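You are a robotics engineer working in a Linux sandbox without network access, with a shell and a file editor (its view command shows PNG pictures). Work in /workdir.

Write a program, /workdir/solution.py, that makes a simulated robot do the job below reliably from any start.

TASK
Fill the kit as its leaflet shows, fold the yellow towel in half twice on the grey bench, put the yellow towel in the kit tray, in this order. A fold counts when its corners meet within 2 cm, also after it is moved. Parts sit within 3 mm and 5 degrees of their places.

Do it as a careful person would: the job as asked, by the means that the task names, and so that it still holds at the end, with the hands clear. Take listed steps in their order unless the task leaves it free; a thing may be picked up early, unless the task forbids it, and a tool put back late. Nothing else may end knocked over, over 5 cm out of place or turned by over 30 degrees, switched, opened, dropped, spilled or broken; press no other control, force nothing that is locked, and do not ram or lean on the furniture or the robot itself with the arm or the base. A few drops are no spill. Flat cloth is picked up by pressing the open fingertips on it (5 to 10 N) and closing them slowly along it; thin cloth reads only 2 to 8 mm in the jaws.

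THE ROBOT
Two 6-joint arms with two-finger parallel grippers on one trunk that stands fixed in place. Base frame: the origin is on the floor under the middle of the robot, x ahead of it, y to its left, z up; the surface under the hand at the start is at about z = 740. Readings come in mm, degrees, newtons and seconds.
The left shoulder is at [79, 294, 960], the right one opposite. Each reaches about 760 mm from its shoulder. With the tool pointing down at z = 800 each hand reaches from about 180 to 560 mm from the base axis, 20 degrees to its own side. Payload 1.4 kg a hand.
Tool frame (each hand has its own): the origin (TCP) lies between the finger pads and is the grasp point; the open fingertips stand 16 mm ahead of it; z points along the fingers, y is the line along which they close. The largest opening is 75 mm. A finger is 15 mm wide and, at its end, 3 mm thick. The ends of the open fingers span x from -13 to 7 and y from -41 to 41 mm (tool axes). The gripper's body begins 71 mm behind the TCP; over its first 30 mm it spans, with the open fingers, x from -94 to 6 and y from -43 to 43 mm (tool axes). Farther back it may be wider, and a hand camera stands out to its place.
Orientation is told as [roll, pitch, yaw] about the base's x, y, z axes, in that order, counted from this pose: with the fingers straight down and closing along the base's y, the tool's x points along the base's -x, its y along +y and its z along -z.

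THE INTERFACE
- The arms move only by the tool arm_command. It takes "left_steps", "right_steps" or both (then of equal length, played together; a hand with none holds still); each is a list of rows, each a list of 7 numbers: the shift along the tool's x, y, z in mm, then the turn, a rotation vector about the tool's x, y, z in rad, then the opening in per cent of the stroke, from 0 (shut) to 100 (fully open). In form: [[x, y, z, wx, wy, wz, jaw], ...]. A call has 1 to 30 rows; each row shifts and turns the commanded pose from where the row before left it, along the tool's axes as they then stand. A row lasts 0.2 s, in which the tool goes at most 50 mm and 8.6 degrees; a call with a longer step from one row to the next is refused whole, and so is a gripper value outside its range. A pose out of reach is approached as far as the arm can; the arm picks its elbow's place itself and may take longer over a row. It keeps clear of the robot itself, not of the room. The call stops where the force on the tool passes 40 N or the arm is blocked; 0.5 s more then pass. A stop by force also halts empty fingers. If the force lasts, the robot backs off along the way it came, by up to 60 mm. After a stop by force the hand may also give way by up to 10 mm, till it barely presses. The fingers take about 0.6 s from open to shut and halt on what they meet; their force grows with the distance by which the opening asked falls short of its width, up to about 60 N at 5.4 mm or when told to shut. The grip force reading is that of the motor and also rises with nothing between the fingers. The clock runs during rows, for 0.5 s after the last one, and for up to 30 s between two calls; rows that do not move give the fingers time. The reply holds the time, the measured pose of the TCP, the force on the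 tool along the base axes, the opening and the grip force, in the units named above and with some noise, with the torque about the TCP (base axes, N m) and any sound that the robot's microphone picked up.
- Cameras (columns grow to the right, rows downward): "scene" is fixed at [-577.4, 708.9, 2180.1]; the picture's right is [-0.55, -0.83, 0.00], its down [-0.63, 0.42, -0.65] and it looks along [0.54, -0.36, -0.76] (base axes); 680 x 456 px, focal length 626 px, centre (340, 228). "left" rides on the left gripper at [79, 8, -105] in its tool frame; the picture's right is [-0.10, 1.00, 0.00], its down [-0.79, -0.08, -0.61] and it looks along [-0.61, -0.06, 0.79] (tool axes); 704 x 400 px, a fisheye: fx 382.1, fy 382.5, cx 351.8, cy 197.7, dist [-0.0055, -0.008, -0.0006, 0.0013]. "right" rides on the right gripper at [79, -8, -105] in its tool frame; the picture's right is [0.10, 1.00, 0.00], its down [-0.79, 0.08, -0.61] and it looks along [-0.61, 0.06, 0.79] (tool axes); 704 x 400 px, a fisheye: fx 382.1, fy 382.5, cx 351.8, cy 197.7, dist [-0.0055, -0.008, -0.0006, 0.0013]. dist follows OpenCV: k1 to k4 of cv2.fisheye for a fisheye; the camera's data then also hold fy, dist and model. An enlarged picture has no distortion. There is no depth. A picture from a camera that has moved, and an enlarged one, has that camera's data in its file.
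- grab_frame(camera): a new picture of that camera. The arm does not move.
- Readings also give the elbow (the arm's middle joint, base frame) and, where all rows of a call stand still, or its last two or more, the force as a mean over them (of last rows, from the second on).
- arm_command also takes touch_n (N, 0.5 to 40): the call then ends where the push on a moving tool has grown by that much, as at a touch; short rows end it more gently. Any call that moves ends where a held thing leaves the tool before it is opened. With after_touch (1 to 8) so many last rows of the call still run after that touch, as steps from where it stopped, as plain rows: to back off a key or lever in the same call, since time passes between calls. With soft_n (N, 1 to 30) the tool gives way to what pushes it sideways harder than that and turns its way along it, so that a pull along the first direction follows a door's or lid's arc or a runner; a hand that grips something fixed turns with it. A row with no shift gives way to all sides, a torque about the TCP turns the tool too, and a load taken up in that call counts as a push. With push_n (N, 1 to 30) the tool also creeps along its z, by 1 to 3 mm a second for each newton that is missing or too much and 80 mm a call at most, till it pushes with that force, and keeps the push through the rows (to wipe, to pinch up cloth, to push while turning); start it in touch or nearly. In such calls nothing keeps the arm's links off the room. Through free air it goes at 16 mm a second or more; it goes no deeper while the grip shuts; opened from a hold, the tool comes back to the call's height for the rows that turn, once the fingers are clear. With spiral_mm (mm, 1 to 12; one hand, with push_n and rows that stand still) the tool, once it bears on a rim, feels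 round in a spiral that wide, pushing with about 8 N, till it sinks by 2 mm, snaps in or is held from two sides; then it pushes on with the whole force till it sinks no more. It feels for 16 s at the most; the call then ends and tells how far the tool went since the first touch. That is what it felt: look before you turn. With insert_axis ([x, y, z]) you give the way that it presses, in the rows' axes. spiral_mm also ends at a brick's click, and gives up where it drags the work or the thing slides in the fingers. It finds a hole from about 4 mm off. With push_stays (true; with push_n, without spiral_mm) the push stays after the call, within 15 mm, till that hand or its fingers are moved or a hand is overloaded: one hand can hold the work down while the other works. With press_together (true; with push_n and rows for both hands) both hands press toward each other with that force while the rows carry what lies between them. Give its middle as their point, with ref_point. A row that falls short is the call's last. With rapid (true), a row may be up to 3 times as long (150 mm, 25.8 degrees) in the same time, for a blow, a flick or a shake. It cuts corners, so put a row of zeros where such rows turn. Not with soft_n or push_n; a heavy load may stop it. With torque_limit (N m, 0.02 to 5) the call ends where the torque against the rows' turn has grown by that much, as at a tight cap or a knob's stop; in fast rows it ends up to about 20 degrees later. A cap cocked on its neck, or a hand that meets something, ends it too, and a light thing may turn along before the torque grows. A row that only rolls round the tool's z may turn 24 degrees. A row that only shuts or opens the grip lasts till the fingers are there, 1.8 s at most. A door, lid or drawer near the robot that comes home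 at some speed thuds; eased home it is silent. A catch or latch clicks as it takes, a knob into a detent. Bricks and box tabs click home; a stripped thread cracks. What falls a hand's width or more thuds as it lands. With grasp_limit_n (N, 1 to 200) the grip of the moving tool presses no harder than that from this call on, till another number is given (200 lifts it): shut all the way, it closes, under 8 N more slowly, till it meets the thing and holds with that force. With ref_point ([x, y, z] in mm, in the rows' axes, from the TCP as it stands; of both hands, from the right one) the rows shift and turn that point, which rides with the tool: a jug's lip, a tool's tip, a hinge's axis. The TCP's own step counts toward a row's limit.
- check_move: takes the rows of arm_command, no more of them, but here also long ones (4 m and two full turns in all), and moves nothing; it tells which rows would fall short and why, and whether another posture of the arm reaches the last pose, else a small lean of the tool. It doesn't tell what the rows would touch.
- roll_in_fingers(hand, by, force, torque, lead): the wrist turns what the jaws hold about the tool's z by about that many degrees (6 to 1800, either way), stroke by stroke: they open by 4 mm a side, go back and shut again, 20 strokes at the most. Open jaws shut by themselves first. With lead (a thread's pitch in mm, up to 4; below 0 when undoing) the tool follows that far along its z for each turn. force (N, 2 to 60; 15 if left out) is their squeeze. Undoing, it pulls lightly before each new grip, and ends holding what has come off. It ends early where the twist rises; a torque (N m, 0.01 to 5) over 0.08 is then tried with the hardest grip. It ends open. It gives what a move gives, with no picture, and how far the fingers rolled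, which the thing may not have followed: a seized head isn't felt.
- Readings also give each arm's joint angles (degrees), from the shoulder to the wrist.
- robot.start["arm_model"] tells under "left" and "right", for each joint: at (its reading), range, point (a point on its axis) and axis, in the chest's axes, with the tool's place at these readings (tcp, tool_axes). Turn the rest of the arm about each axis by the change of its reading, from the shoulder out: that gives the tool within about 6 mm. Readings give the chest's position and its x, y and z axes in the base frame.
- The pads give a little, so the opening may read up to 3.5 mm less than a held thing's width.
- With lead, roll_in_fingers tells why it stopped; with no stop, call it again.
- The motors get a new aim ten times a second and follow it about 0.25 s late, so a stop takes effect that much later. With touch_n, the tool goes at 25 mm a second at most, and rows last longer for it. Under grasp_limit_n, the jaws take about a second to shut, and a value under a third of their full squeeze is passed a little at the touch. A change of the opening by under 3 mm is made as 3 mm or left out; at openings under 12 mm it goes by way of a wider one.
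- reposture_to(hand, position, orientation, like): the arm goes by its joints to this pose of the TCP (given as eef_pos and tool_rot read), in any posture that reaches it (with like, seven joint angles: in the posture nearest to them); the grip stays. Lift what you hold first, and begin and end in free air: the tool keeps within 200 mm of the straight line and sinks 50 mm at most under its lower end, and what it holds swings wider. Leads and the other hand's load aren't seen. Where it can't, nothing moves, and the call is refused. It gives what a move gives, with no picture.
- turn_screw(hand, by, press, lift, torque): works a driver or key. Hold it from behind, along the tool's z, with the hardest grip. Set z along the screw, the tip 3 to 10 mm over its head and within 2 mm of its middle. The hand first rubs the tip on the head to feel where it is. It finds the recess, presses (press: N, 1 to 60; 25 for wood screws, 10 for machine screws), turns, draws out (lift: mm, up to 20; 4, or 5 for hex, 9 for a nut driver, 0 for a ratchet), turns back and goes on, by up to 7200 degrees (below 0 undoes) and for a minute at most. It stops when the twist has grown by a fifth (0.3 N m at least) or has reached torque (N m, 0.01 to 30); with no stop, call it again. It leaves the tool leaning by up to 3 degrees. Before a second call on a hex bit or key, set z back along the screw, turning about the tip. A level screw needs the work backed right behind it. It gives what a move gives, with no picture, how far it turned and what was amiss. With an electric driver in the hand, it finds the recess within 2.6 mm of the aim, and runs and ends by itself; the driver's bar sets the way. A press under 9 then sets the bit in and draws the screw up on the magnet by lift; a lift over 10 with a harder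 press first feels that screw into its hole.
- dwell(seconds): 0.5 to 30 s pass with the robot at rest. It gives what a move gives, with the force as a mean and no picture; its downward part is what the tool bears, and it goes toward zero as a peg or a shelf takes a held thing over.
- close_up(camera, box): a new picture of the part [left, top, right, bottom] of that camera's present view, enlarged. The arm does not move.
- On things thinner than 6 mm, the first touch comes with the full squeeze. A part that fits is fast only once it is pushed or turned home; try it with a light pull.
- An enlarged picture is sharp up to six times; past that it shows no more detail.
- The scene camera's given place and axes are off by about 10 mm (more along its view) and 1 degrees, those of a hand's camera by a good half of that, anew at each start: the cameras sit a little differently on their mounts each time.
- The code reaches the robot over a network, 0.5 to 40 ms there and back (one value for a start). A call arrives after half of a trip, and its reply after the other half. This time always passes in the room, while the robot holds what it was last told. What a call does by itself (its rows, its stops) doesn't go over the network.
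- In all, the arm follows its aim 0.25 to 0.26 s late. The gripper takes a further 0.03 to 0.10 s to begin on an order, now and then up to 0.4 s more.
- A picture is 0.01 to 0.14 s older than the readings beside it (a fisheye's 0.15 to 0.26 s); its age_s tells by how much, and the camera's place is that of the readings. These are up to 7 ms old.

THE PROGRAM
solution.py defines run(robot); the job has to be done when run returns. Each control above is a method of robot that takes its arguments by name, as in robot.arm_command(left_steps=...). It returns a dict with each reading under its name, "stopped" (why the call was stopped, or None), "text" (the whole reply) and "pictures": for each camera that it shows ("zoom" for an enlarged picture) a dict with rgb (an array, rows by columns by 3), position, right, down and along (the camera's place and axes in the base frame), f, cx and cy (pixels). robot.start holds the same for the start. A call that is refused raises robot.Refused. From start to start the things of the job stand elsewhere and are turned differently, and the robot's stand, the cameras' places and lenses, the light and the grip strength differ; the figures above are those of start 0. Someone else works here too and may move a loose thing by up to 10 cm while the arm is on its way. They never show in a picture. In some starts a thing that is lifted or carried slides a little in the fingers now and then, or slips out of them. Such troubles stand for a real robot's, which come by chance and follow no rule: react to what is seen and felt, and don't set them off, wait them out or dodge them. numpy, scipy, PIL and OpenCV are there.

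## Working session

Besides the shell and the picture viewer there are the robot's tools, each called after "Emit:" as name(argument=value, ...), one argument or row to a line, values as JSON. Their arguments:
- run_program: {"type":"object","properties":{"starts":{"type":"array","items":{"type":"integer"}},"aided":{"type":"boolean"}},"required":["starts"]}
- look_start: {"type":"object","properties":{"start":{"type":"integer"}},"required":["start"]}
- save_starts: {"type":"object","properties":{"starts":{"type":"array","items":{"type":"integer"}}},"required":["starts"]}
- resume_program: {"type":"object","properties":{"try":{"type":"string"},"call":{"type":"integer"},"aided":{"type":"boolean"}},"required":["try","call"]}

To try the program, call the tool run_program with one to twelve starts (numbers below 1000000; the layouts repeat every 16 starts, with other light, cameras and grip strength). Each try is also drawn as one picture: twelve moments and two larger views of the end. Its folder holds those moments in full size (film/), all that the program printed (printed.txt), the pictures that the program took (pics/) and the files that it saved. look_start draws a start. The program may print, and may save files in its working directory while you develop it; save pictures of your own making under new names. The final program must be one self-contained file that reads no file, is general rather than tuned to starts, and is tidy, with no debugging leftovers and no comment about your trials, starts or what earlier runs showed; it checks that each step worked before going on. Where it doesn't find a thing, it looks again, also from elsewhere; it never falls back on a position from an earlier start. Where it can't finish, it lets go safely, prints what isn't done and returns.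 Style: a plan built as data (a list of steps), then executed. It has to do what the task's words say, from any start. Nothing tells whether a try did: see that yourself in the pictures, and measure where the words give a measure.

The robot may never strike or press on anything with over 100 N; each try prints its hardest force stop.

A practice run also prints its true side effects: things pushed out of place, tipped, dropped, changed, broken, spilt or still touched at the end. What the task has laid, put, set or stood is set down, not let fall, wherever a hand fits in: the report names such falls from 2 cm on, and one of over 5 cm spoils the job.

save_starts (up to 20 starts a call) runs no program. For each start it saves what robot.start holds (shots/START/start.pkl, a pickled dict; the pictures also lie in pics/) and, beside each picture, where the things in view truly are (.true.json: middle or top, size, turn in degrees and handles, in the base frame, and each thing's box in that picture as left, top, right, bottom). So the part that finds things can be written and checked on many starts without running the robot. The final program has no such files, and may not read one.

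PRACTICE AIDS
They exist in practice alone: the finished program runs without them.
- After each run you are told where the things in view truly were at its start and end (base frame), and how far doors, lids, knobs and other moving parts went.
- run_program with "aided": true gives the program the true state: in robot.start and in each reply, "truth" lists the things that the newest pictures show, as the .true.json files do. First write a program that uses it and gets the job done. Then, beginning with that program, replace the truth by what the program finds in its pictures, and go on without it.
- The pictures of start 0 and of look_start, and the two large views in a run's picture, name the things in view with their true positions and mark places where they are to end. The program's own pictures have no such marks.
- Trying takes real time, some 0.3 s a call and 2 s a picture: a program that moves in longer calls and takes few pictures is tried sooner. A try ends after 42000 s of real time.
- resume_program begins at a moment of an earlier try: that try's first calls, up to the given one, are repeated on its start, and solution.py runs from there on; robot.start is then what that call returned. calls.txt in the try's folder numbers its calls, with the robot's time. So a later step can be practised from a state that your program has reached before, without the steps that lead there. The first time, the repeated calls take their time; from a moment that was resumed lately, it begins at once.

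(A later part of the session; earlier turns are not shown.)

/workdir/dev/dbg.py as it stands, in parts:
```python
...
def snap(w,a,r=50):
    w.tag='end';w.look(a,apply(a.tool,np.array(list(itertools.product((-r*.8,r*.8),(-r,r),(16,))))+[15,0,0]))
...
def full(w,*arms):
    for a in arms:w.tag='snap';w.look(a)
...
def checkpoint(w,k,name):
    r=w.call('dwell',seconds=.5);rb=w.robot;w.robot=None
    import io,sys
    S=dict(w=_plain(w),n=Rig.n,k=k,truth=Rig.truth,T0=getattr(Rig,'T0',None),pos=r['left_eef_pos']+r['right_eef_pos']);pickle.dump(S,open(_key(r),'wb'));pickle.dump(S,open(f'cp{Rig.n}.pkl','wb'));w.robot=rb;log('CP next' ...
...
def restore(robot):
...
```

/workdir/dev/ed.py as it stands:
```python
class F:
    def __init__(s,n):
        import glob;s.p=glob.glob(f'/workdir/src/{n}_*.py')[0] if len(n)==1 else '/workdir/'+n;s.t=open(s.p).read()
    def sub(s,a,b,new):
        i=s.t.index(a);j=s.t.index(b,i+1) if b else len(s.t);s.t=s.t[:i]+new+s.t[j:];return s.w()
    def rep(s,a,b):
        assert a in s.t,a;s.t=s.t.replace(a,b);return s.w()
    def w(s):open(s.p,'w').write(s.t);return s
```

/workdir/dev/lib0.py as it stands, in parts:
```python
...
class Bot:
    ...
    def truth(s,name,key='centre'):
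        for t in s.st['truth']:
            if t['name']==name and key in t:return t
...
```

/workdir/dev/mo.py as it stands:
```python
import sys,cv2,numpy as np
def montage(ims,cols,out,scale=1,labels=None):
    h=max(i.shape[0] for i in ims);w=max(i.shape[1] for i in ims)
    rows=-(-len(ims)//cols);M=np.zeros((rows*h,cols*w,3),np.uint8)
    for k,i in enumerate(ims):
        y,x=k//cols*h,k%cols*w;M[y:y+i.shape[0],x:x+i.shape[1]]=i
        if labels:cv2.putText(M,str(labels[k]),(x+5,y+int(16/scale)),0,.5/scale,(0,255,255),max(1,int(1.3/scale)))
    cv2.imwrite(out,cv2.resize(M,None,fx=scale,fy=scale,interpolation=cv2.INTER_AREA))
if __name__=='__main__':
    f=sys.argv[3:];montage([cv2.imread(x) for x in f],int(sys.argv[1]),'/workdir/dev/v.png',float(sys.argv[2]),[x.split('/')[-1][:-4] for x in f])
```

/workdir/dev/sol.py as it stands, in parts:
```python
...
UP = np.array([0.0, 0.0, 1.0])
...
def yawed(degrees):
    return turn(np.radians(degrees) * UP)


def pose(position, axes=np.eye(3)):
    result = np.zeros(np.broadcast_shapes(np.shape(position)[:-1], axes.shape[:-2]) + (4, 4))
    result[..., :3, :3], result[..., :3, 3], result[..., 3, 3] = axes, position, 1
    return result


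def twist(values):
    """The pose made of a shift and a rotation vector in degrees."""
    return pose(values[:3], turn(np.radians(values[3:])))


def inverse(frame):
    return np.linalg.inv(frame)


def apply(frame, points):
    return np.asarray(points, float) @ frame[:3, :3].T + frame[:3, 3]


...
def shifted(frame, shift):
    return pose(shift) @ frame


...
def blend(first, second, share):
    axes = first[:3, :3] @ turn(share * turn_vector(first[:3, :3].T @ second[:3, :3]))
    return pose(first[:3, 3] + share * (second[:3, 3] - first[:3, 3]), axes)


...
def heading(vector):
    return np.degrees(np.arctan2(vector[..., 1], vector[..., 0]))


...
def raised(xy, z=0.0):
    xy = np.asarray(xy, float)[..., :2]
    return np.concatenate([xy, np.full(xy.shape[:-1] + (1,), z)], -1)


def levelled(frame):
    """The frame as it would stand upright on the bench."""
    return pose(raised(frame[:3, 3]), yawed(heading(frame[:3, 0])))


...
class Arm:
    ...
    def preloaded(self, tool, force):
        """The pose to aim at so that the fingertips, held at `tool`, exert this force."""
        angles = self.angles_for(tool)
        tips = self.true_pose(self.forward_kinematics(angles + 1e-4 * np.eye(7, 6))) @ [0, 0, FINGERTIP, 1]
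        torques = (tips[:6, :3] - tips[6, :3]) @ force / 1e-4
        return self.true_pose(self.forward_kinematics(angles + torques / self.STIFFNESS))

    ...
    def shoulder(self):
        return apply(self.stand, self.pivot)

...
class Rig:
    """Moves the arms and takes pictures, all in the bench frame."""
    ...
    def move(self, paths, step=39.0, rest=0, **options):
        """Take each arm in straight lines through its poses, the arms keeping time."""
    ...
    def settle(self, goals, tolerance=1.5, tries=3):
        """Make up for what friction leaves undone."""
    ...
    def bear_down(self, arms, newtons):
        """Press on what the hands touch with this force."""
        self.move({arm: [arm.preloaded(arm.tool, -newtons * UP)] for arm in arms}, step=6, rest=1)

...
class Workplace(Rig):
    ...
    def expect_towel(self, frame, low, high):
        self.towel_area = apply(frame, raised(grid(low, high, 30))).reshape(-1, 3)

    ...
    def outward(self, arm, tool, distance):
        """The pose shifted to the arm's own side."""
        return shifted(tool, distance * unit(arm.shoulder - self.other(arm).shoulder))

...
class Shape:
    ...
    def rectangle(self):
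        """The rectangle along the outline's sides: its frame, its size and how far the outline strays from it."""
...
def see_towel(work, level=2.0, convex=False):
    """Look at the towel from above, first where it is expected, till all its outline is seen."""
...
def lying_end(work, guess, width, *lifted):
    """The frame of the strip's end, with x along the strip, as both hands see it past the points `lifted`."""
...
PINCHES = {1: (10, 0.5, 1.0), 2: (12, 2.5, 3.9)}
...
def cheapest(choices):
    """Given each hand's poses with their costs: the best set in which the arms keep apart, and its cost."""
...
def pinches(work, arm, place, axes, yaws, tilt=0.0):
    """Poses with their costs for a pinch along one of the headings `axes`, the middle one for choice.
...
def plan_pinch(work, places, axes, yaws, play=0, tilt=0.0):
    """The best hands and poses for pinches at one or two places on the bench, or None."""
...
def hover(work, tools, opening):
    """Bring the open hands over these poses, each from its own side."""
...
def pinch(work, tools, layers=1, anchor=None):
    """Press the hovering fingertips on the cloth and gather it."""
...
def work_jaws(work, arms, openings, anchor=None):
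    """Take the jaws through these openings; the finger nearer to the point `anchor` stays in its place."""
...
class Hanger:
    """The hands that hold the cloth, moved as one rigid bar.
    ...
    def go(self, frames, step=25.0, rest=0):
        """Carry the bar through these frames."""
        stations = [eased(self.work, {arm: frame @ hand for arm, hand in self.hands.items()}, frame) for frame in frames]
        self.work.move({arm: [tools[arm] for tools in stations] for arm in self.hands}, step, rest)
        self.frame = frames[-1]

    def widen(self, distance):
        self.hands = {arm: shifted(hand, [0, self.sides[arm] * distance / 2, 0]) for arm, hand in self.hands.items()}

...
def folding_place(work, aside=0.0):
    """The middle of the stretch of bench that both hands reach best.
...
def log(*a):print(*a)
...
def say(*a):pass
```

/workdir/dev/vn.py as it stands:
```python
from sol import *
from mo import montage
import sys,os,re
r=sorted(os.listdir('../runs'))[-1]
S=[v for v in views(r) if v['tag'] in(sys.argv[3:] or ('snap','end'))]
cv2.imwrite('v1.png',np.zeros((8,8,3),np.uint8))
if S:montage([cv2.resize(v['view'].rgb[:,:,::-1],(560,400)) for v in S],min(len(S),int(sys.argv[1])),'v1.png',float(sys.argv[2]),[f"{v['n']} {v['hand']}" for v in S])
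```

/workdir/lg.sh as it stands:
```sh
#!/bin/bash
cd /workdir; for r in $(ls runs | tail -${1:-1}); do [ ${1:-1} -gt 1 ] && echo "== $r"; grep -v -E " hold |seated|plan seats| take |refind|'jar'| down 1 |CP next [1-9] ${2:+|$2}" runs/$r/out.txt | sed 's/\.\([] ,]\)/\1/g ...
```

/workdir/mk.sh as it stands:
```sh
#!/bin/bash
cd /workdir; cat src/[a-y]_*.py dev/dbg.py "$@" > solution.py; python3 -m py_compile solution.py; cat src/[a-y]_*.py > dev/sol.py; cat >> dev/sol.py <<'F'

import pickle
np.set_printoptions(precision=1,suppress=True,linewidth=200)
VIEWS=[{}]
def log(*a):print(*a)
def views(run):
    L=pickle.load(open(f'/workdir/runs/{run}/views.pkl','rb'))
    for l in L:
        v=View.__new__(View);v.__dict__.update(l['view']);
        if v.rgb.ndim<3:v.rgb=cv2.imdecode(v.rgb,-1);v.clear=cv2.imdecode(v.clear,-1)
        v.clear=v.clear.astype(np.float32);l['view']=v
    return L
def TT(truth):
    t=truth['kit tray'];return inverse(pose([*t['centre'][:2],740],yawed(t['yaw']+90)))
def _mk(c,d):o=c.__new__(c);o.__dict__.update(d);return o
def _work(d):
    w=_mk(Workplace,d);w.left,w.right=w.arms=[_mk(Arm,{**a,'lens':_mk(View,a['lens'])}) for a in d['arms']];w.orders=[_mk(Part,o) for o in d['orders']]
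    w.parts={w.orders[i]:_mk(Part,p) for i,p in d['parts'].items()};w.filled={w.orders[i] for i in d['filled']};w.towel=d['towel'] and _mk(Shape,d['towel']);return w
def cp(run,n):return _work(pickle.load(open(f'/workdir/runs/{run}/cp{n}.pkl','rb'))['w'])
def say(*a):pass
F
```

Emit:
resume_program(
  try="092_start0",
  call=346,
  aided=true,
)

```text
start 0: the program ran to its end; ended at 902 s after 72 calls; force stops 0; side effects: none; picture: runs/096_start0/film.png
truly, at the start (base frame, mm): red plum stamp middle [372.0, -189.0, 760.0], turned 6.0 degrees; blue wave stamp middle [398.0, -303.0, 760.0], turned 167.0 degrees; green pine stamp middle [606.0, -168.0, 760.0], turned 37.0 degrees; purple iris stamp middle [316.0, -292.0, 760.0], turned 147.0 degrees; red ink jar middle [464.0, -340.0, 760.0], turned 137.0 degrees; blue ink jar middle [444.0, -231.0, 760.0], turned 59.0 degrees; green ink jar middle [509.0, -223.0, 760.0], turned 87.0 degrees; yellow towel middle [476.0, 320.0, 761.0], its own corners [[503.0, 335.0, 741.0], [512.0, 238.0, 748.0], [498.0, 262.0, 789.0], [377.0, 364.0, 741.0]], 28% lying open; grey bench top [585.0, 180.0, 740.0], turned 90.0 degrees; kit tray top [499.0, -5.0, 745.0], turned 90.0 degrees; kit tray middle [445.0, -5.0, 753.0], turned -90.0 degrees
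truly, at the end (base frame, mm): red plum stamp middle [316.0, -224.0, 765.0], turned -91.0 degrees; blue wave stamp middle [315.0, -276.0, 765.0], turned -91.0 degrees; green pine stamp middle [314.0, -328.0, 765.0], turned -91.0 degrees; purple iris stamp middle [312.0, -380.0, 765.0], turned -91.0 degrees; red ink jar middle [367.0, -239.0, 765.0], turned -121.0 degrees; blue ink jar middle [366.0, -303.0, 765.0], turned 56.0 degrees; green ink jar middle [363.0, -367.0, 765.0], turned 115.0 degrees; yellow towel middle [458.0, 58.0, 748.0], its own corners [[427.0, -7.0, 769.0], [538.0, 117.0, 743.0], [538.0, 163.0, 741.0], [501.0, 152.0, 741.0]], 30% lying open; grey bench top [585.0, 180.0, 740.0], turned 90.0 degrees; kit tray top [504.0, -306.0, 745.0], turned 89.0 degrees; kit tray middle [450.0, -305.0, 753.0], turned -91.0 degrees
```

```bash
cd /workdir; ./lg.sh 1 | tail -n +4; cd dev; python vn.py 3 0.85
```

```text
357: shut 2.8, 2 2.6, 2 [[133,183,1],[-175,235,10],[-177,-102,1],[128,-47,1]]
357: [[16.6, -100.5, 1.8], [20.3, 97.6, 1.9]] [[0,-114,1],[308,-164,10],[308,173,1],[3,116,1]]
359: hung 2.6, 317 2.5, 318 [[130,192,321],[59,215,27],[194,-83,25],[223,1,324]]
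359: [[-18,-109,321],[36,-160,27],[40,167,25],[-22,103,324]]
360: over 2.6, 29 2.5, 30 [[-7,127,15],[23,195,1],[154,-114,1],[86,-62,13]]
362: lying end [3.9 11 -4.4] 4948 0.76 0.03 [25.1 193.3 0]
362: [[53,-115,15],[1,-169,1],[-12,167,1],[33,94,13]]
369: [[13.8, -117.5, 5.7], [21.2, 96.1, 3.4]] [[2,-150,2],[-2,-172,1],[-14,167,1],[11,113,2]]
371: [[15.6, -116.5, 4.2], [20.7, 114.4, 5.4]] [[2,-150,2],[-2,-172,1],[-16,166,1],[12,149,2]]
372: [[10,-162,5],[6,-179,1],[-20,157,1],[8,142,3]]
378: shape 0.5 [15 15] 25 [152 335] 5 [2, 2, 1, 5] [[17,186,5],[15,203,1],[158,-102,1],[126,-98,3]]
379: CP next 13 fold1 t 814.9 123
379: bite 18.65 ['right', 26, 12] [[14,75,5],[-2,80,1],[335,79,1],[317,52,3]]
388: shut 53.8, 201 6.1, 1 [[6,184,6],[1,201,1],[152,-101,1],[120,-96,3]]
388: [45.4 -60.5 1.2] [[11,64,6],[-6,67,1],[331,74,1],[313,48,3]]
389: [10 10 10 10 10] [[78.8 67.5 38.3 71.1 87.9]] [[13,47,19],[-1,46,1],[331,74,1],[313,48,3]]
393: [[68,55,32],[18,37,1],[331,74,1],[313,48,3]]
396: [38.6 52 24.1] [[60,54,11],[28,60,7],[331,74,1],[313,48,3]]
397: clamped 2.2, 7 4.8, 43 [[7,144,3],[5,164,5],[152,-101,1],[120,-96,3]]
398: [25.2 48.2 6.8] [[48,48,3],[29,55,5],[331,74,1],[313,48,3]]
400: hung 2.2, 319 4.6, 322 [[39,132,247],[87,196,319],[110,211,19],[55,201,9]]
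400: [[63,14,247],[-1,62,319],[-16,85,19],[-6,30,9]]
402: over 2.2, 32 4.6, 33 [[-36,-57,32],[87,30,30],[114,143,1],[72,138,1]]
404: lying end [-59.5 46.2 -28.1] 4497 0.77 0.11 [4.4 190.3 0]
404: [[237,5,32],[103,72,30],[-10,43,1],[14,8,1]]
405: [[25.8, 46.3, 10], [49.7, -59.5, 13.6]] [[148,-36,36],[28,54,11],[-25,60,1],[-10,21,1]]
407: [[148,-35,37],[31,56,8],[-25,59,1],[-11,21,1]]
408: [[146,-31,35],[16,48,3],[-33,37,1],[-13,6,3]]
412: [[180,-5,29],[19,34,3],[-22,13,1],[5,-15,1]]
417: shape 0.29 [18 71] 8 [176 169] 17 [9, -1, 4, 6] [[-18,-2,29],[93,122,3],[93,168,1],[56,157,1]]
418: CP next 15 fold2 t 901.8 300
418: real time 300
```

View /workdir/dev/v1.png

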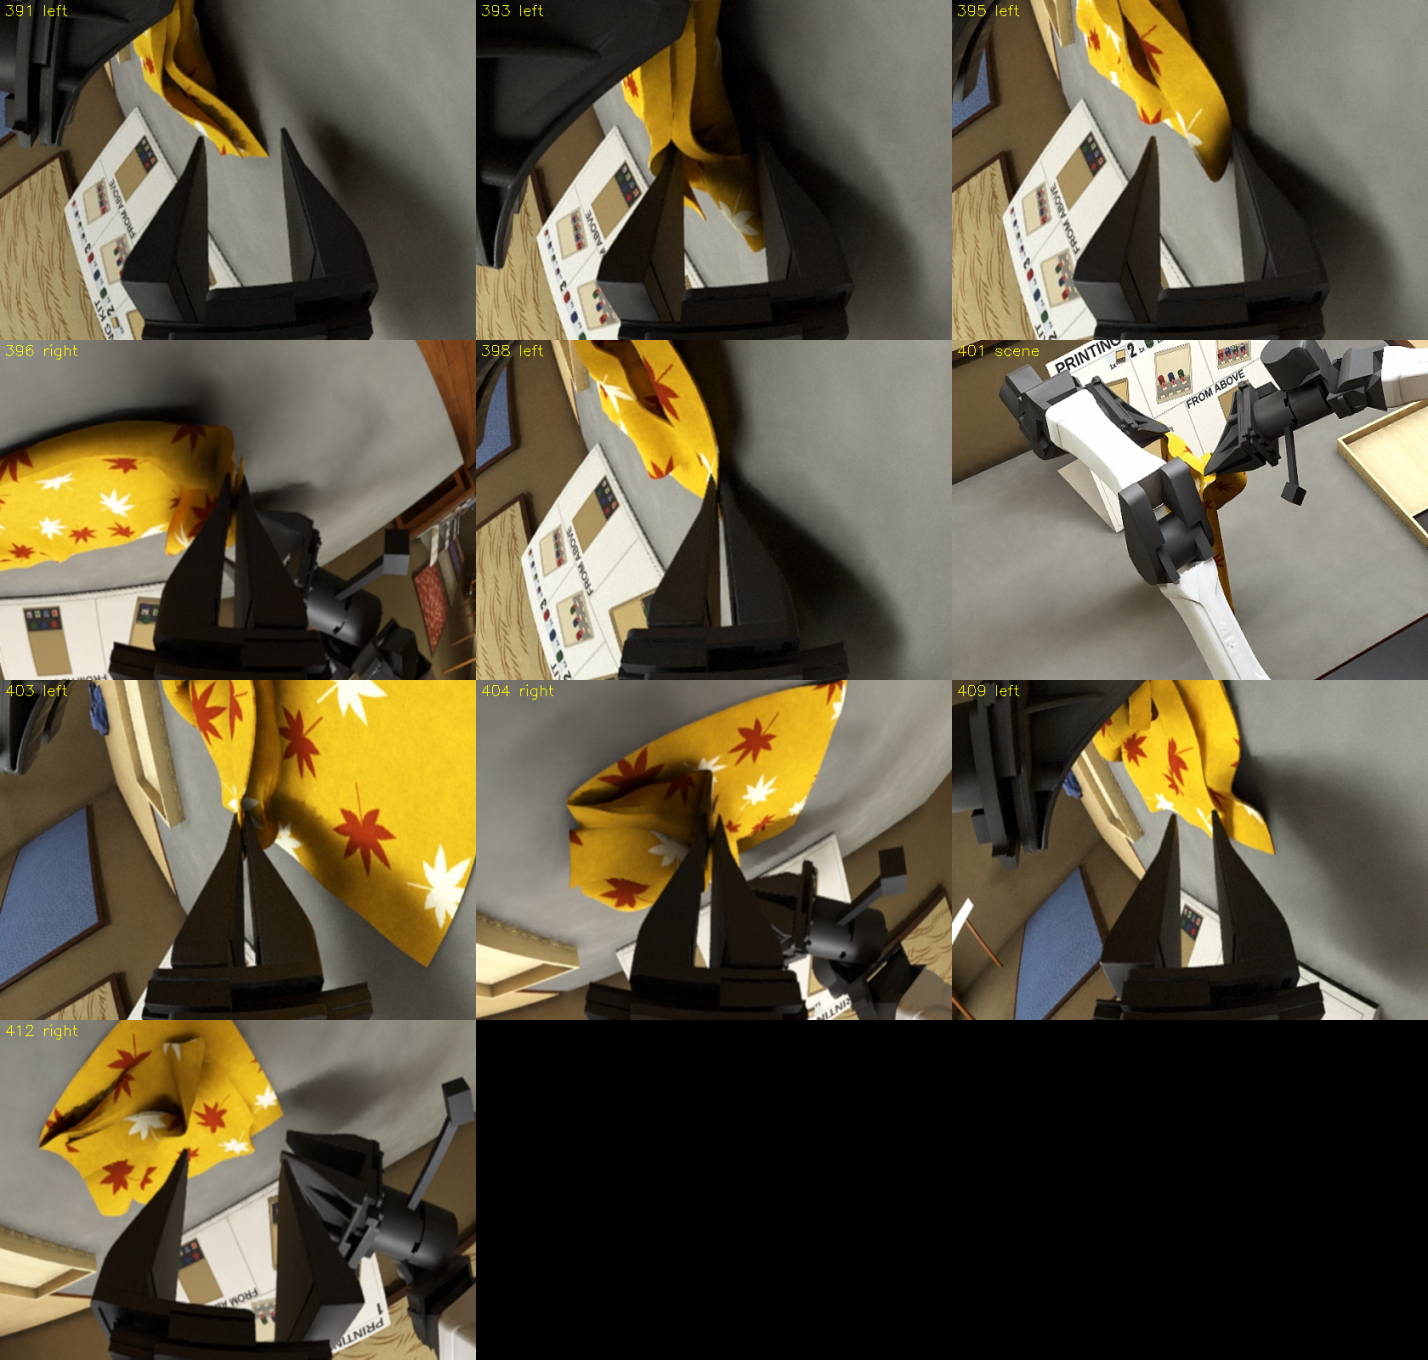

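```bash
cd /workdir/dev; cat > n3.py <<'E'
def TC():return apply(Rig.T0,Rig.truth['yellow towel']['own_corners'])
def test(w,a,kind,d=24,F=10):
    s=1 if a is w.left else -1;ids=[0,1] if s>0 else [3,2]
    c=TC();yaw=heading(c[1]-c[2])-90
    f=pose(raised(c[ids[1]]),yawed(yaw));R=lambda:str((apply(inverse(f),TC()[ids])*[1,s,1]).round().astype(int).tolist()).replace(', ',',')
    if kind=='diag':p,axis,op,anchor,tilt=[-d*.707,-d*.707*s,0],yaw+45*s+90,72,None,0;yaws=[yaw+45*s]
    if kind=='side':p,axis,op,anchor,tilt=[-18,-14*s,0],yaw+180,56,apply(f,[-200,-14*s,0]),3;yaws=[yaw-90*s]
    if kind=='end':p,axis,op,anchor,tilt=[-14,-18*s,0],yaw-90*s,56,apply(f,[-14,-200*s,0]),3;yaws=[yaw]
    tools,cost=cheapest({a:pinches(w,a,apply(f,p),axis,yaws,tilt)});r0=R()
    hover(w,tools,op)
    PINCHES[2]=(F,1.5,3)
    try:pinch(w,tools,2,anchor)
    except Failure:pass
    r1=R();snap(w,a,60);T=a.tool;w1=a.width
    w.move({a:[shifted(T,f[:3,:3]@[-8,-8*s,45])]},step=10,rest=2);r2=R();w2=a.width
    w.move({a:[shifted(T,2*UP)]},step=10,rest=1);w.bear_down([a],2)
    work_jaws(w,[a],np.arange(6,op,6),anchor)
    w.move({a:[shifted(a.tool,50*UP)]},step=10,rest=3);full(w,a)
    log(a.hand,kind,round(-T[2,0]*57),r0,'shut',w1,r1,'up',w2,r2,'off',R())
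@guarded
def run(robot):
    w,k=restore(robot);Rig.k=0
    for a,kind in ((w.left,'diag'),(w.left,'side'),(w.left,'end'),(w.right,'end'),(w.right,'diag'),(w.right,'side')):test(w,a,kind)
E
cd ..; ./mk.sh dev/n3.py
```

```text
(no output)
```

Emit:
resume_program(
  try="095_start0",
  call=375,
  aided=true,
)

```text
start 0: the program ran to its end; ended at 982 s after 87 calls; force stops 0; side effects: none; picture: runs/097_start0/film.png
truly, at the start (base frame, mm): red plum stamp middle [372.0, -189.0, 760.0], turned 6.0 degrees; blue wave stamp middle [398.0, -303.0, 760.0], turned 167.0 degrees; green pine stamp middle [606.0, -168.0, 760.0], turned 37.0 degrees; purple iris stamp middle [316.0, -292.0, 760.0], turned 147.0 degrees; red ink jar middle [464.0, -340.0, 760.0], turned 137.0 degrees; blue ink jar middle [444.0, -231.0, 760.0], turned 59.0 degrees; green ink jar middle [509.0, -223.0, 760.0], turned 87.0 degrees; yellow towel middle [476.0, 320.0, 761.0], its own corners [[503.0, 335.0, 741.0], [512.0, 238.0, 748.0], [498.0, 262.0, 789.0], [377.0, 364.0, 741.0]], 28% lying open; grey bench top [585.0, 180.0, 740.0], turned 90.0 degrees; kit tray top [499.0, -5.0, 745.0], turned 90.0 degrees; kit tray middle [445.0, -5.0, 753.0], turned -90.0 degrees
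truly, at the end (base frame, mm): red plum stamp middle [316.0, -224.0, 765.0], turned -91.0 degrees; blue wave stamp middle [315.0, -276.0, 765.0], turned -91.0 degrees; green pine stamp middle [314.0, -328.0, 765.0], turned -91.0 degrees; purple iris stamp middle [312.0, -380.0, 765.0], turned -91.0 degrees; red ink jar middle [367.0, -239.0, 765.0], turned -121.0 degrees; blue ink jar middle [366.0, -303.0, 765.0], turned 56.0 degrees; green ink jar middle [363.0, -367.0, 765.0], turned 115.0 degrees; yellow towel middle [449.0, 50.0, 747.0], its own corners [[540.0, 147.0, 741.0], [515.0, 138.0, 758.0], [493.0, -44.0, 752.0], [500.0, -90.0, 763.0]], 42% lying open; grey bench top [585.0, 180.0, 740.0], turned 90.0 degrees; kit tray top [504.0, -306.0, 745.0], turned 89.0 degrees; kit tray middle [450.0, -305.0, 753.0], turned -91.0 degrees; kit leaflet middle [786.0, 47.0, 873.0], turned -83.0 degrees
```

```bash
cd /workdir; ./lg.sh 1 ': shut'; cd dev; python vn.py 4 0.7
```

```text
381: STOP stopped in row 3 left hand: the held thing left the tool; the commanded pose is now the measured one
389: left diag 0 [[-5,0,3],[0,0,1]] shut 3.5 [[-6,-9,5],[-9,-9,1]] up 3.5 [[-14,-16,46],[-17,-16,42]] off [[-4,-9,8],[-8,-10,1]]
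404: left side -1 [[4,1,8],[0,0,1]] shut 13.1 [[-38,6,23],[-29,9,5]] up 4.3 [[-51,-2,56],[-51,2,45]] off [[2,1,12],[-5,1,1]]
418: left end 0 [[7,0,12],[0,0,1]] shut 4.1 [[7,-47,26],[0,-48,15]] up 3.8 [[0,-56,68],[-8,-57,56]] off [[14,-1,1],[-11,-11,17]]
433: right end 8 [[-2,-7,4],[0,0,1]] shut 3.5 [[-13,-49,36],[-4,-49,3]] up 3.4 [[-24,-61,77],[-15,-61,44]] off [[-8,-16,23],[-6,-22,1]]
439: STOP stopped in row 13 right hand: the held thing left the tool; the commanded pose is now the measured one
447: right diag 6 [[-2,6,23],[0,0,1]] shut 3.5 [[-16,-10,39],[-9,-2,7]] up 3.5 [[-24,-17,78],[-16,-8,47]] off [[6,-6,11],[20,-33,10]]
462: right side 31 [[-17,26,11],[0,0,10]] shut 3.2 [[-49,29,27],[-37,-4,18]] up 3.0 [[-65,21,66],[-34,-1,35]] off [[-53,39,23],[-52,-8,12]]
462: real time 486
```

View /workdir/dev/v1.png

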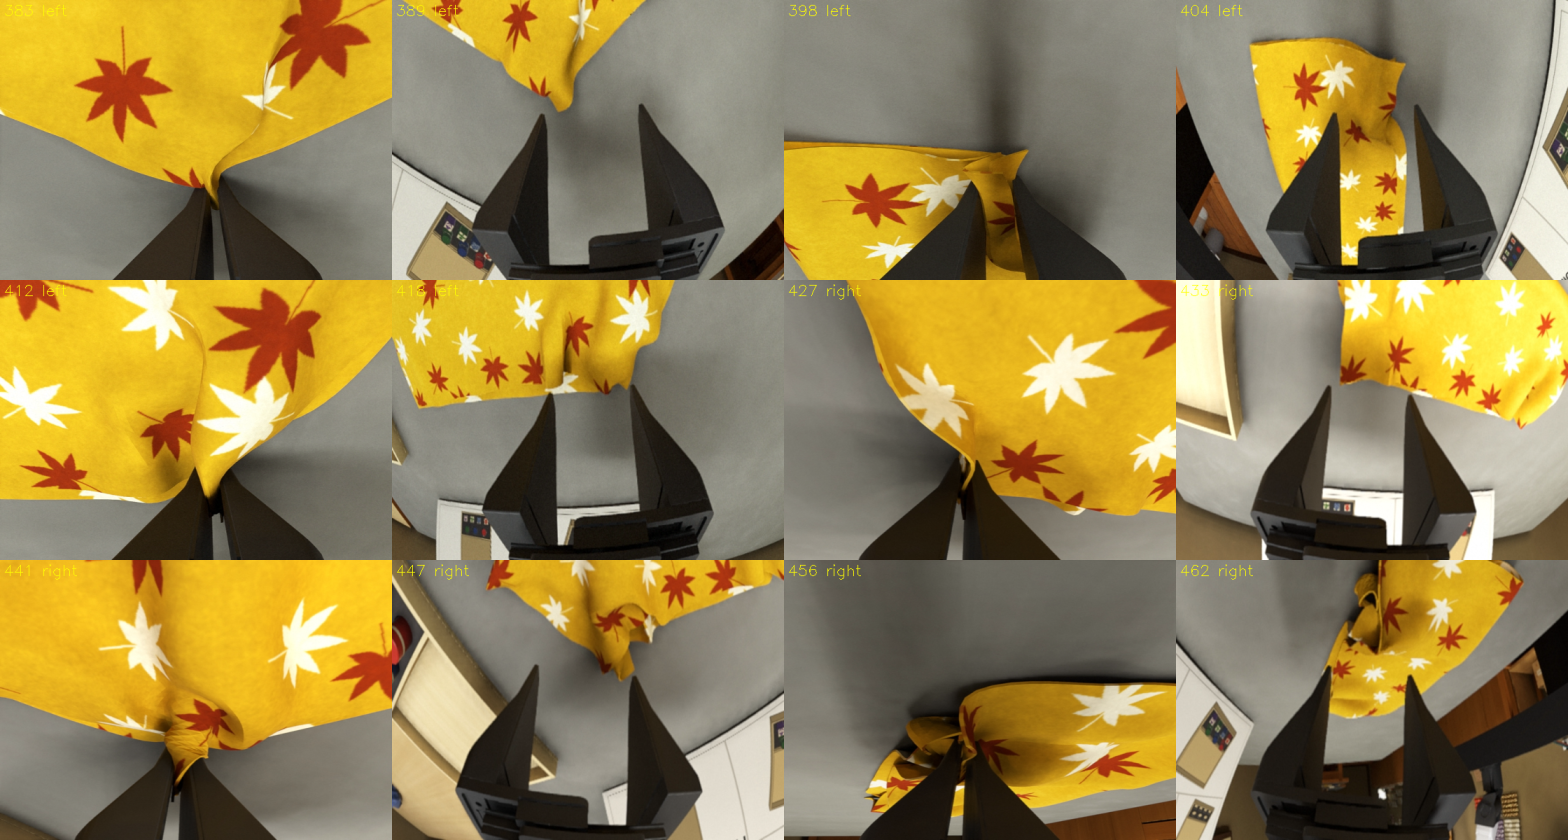

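```bash
cd /workdir/dev; cat > n1.py <<'E'
def rel(f):return str(apply(inverse(f),apply(Rig.T0,Rig.truth['yellow towel']['own_corners'])).round().astype(int).tolist()).replace(', ',',')
def tips(w,f):return [apply(inverse(f)@a.tool,16*UP).round() for a in w.arms]
def take_end(work, hem, width, tools, opening, layers):
    log('edge', [(a.hand, round(heading(-t[:3, 0])), round(-t[2, 0] * 57)) for a, t in tools.items()])
    hover(work, tools, opening)
    seen = lying_end(work, hem, width);log(rel(seen))
    pinch(work, {arm: seen @ inverse(hem) @ tool for arm, tool in tools.items()}, layers, seen[:3, 3] if layers == 1 else None)
    log(tips(work,seen),rel(seen))
    return seen
def double(work, hem, size, end):
    hanger = Hanger(work, work.arms, heading(hem[:3, 0]))
    grip = inverse(hem) @ hanger.frame
    hang = size[0] - grip[0, 3]
    bar = end @ grip @ pose([-grip[0, 3], 0, 0])
    hanger.go([hanger.frame @ twist([x, 0, z, 0, t, 0]) for x, z, t in ((8, 35, 25), (40, 115, 50), (60, 255, 55))])
    hanger.go([blend(hanger.frame, bar @ twist([-85, 0, hang + 25, 0, 60, 0]), s) for s in (.5, 1)], rest=5)
    say(work,'hung');log(rel(levelled(hanger.frame)))
    stations = (-77, hang + 11, 60), (35, hang - 24, 60), (75, hang - 52, 60), (135, hang - 132, 60), (95, 100, 40), (55, 30, 5)
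    hanger.go([bar @ twist([x, 0, z, 0, t, 0]) for x, z, t in stations], 20, 2)
    say(work, 'over')
    end = lying_end(work, end, size[1]);log(rel(end))
    hanger.widen(2)
    hanger.go([shifted(end @ grip, z * UP) for z in (16, 11)], 8, 1)
    work.settle({a: a.aim for a in work.arms})
    work.move({a: [shifted(a.aim, -7 * UP)] for a in work.arms}, step=3)
    log(tips(work,end),rel(end))
    work.expect_towel(end, [-30, -size[1] / 2 - 30], [200, size[1] / 2 + 30])
    return end
def rise(work,end):
    work.move({a: [shifted(a.tool, 60 * UP)] for a in work.arms}, step=12,rest=1)
    log(rel(end))
    work.move({a: [work.outward(a,shifted(a.tool, 50 * UP),60)] for a in work.arms})
def fold1(work):
    frame, size, _ = work.towel.rectangle()
    hem, yaw = frame @ pose([size[0] / 2, 0, 0], yawed(180)), heading(frame[:3, 0])
    places = apply(hem, [[13, side * (size[1] / 2 - 37), 0] for side in (-1, 1)])
    hem = take_end(work, hem, size[1], plan_pinch(work, places, [yaw + 90] * 2, [yaw] * 2), 50, 1)
    end = double(work, hem, size, pose([work.right.shoulder[0] + 460, folding_place(work)[1] + 20, 0], yawed(180)))
    for a in work.arms:
        work.move({b: [b.preloaded(b.tool, (-3 if b is a else -10) * UP)] for b in work.arms}, step=6, rest=1)
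        work_jaws(work, [a], np.arange(6, 55, 4), end[:3, 3])
        log(tips(work,end),rel(end))
    rise(work,end)
    see_towel(work,4)
def fold2(work):
    left, right = work.arms
    frame, size, _ = work.towel.rectangle()
    hem, yaw, half = frame @ pose([0, -size[1] / 2, 0], yawed(90)), heading(frame[:3, 0]), size[0] / 2
    tools, cost = cheapest({left: pinches(work, left, apply(hem, [17, 17 - half, 0]), yaw + 45, yaw - 45),
                            right: pinches(work, right, apply(hem, [24, half - 24, 0]), yaw - 45, yaw + 45)})
    log(cost)
    PINCHES[2]=(10,1,3)
    hem = take_end(work, hem, size[0], tools, 72, 2);snap(work,left,60);snap(work,right,60)
    end = double(work, hem, size[::-1], pose([work.right.shoulder[0] + 440, folding_place(work)[1] - 20, 0], yawed(140)))
    work.bear_down(work.arms,2)
    work_jaws(work, work.arms, np.arange(6, 44, 6));log(rel(end))
    rise(work,end);full(work,left,right)
    see_towel(work,6)
E
cat > n2.py <<'E'
@guarded
def run(robot):
    w,k=restore(robot);Rig.k=0
    if k<12:fold1(w);checkpoint(w,13,'fold1')
    fold2(w);checkpoint(w,15,'fold2')
E
python - <<'E'
from ed import F
F('h').rep("    if anchor is not None:\n        ways","    if anchor is not None and len(tools) == 1:\n        ways")
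E
cd ..; ./mk.sh dev/n1.py dev/n2.py
```

```text
(no output)
```

Emit:
resume_program(
  try="095_start0",
  call=375,
  aided=true,
)

```text
start 0: the program ran to its end; ended at 925 s after 44 calls; force stops 0; side effects: none; picture: runs/098_start0/film.png
truly, at the start (base frame, mm): red plum stamp middle [372.0, -189.0, 760.0], turned 6.0 degrees; blue wave stamp middle [398.0, -303.0, 760.0], turned 167.0 degrees; green pine stamp middle [606.0, -168.0, 760.0], turned 37.0 degrees; purple iris stamp middle [316.0, -292.0, 760.0], turned 147.0 degrees; red ink jar middle [464.0, -340.0, 760.0], turned 137.0 degrees; blue ink jar middle [444.0, -231.0, 760.0], turned 59.0 degrees; green ink jar middle [509.0, -223.0, 760.0], turned 87.0 degrees; yellow towel middle [476.0, 320.0, 761.0], its own corners [[503.0, 335.0, 741.0], [512.0, 238.0, 748.0], [498.0, 262.0, 789.0], [377.0, 364.0, 741.0]], 28% lying open; grey bench top [585.0, 180.0, 740.0], turned 90.0 degrees; kit tray top [499.0, -5.0, 745.0], turned 90.0 degrees; kit tray middle [445.0, -5.0, 753.0], turned -90.0 degrees
truly, at the end (base frame, mm): red plum stamp middle [316.0, -224.0, 765.0], turned -91.0 degrees; blue wave stamp middle [315.0, -276.0, 765.0], turned -91.0 degrees; green pine stamp middle [314.0, -328.0, 765.0], turned -91.0 degrees; purple iris stamp middle [312.0, -380.0, 765.0], turned -91.0 degrees; red ink jar middle [367.0, -239.0, 765.0], turned -121.0 degrees; blue ink jar middle [366.0, -303.0, 765.0], turned 56.0 degrees; green ink jar middle [363.0, -367.0, 765.0], turned 115.0 degrees; yellow towel middle [531.0, 51.0, 751.0], its own corners [[581.0, 40.0, 741.0], [578.0, 26.0, 741.0], [638.0, 54.0, 741.0], [632.0, 71.0, 751.0]], 19% lying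 open; grey bench top [585.0, 180.0, 740.0], turned 90.0 degrees; kit tray top [504.0, -306.0, 745.0], turned 89.0 degrees; kit leaflet middle [786.0, 47.0, 873.0], turned -83.0 degrees; kit tray middle [450.0, -305.0, 753.0], turned -91.0 degrees
```

```bash
cd /workdir; ./lg.sh 1; cd dev; python vn.py 4 0.7
```

```text
375: 84.19
375: edge ['left', -45, 34, 'right', 45, 34]
380: lying end [0.6 -1.8 -1.2] 5341 0.33 0.01 [78.1 -147.5 0]
380: [[339,-66,3],[339,-71,1],[2,-78,1],[11,-75,4]]
384: STOP stopped in row 5 left hand: the held thing left the tool; the commanded pose is now the measured one
385: STOP stopped in row 4 right hand: the held thing left the tool; the commanded pose is now the measured one
386: STOP stopped in row 3 left hand: the held thing left the tool; the commanded pose is now the measured one
387: STOP stopped in row 4 left hand: the held thing left the tool; the commanded pose is now the measured one
388: STOP stopped in row 3 left hand: the held thing left the tool; the commanded pose is now the measured one
389: shut 3.1, 0 2.5, 2 [[75,183,3],[80,182,1],[72,-136,1],[62,-129,2]]
389: [[21, -59, -0], [17, 63, 2]] [[330,-68,3],[330,-73,1],[11,-71,1],[18,-61,2]]
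393: hung 2.8, 338 2.5, 337 [190,13,25] [[-25,37,2],[-29,7,311],[-20,10,317]] SPREAD 318
393: [[11,-85,27],[-32,-71,25],[-10,-66,342],[-4,-59,336]]
394: REACH ['right hand n: row 10 row 10: the arm would meet the other arm; short by 10.0 mm and 0.0 degrees'] [[28, -53, 97, 11, 16, 27], [-37, -47, 79, 38, 23, 54]] [[8.2]]
394: over 2.8, 265 2.5, 262 [[108,78,1],[115,63,6],[42,122,269],[32,119,263]]
396: lying end [-7.2 8.8 -15.3] 8548 0.34 0.03 [118.8 62.7 0]
396: [[19,-77,1],[2,-74,6],[93,-48,269],[96,-38,263]]
404: [[-113, -71, 66], [-21, 34, 18]] [[-20,-91,1],[-32,-84,3],[-121,-65,65],[-114,-60,64]]
406: REACH ['left hand o: row 13 row 13: joint 4 at its end 1 is at the shoulder; short by 5.0 mm and 1.0 degrees']
407: [[-24,-81,1],[-34,-71,1],[-45,-136,1],[-28,-141,11]]
408: REACH ['left hand o: row 3 row 3: joint 4 at its end 1 is at the shoulder; short by 5.0 mm and 1.0 degrees']
408: [[-24,-81,1],[-34,-71,1],[-45,-136,1],[-28,-141,11]]
413: RESYNC 31.90, 5.32
418: shape 0.17 [83 55] 14 [203 91] 18 [21, 20, 10, 5] [[136,45,1],[133,31,1],[193,59,1],[187,76,11]]
419: CP next 15 fold2 t 924.7 255
419: real time 256
```

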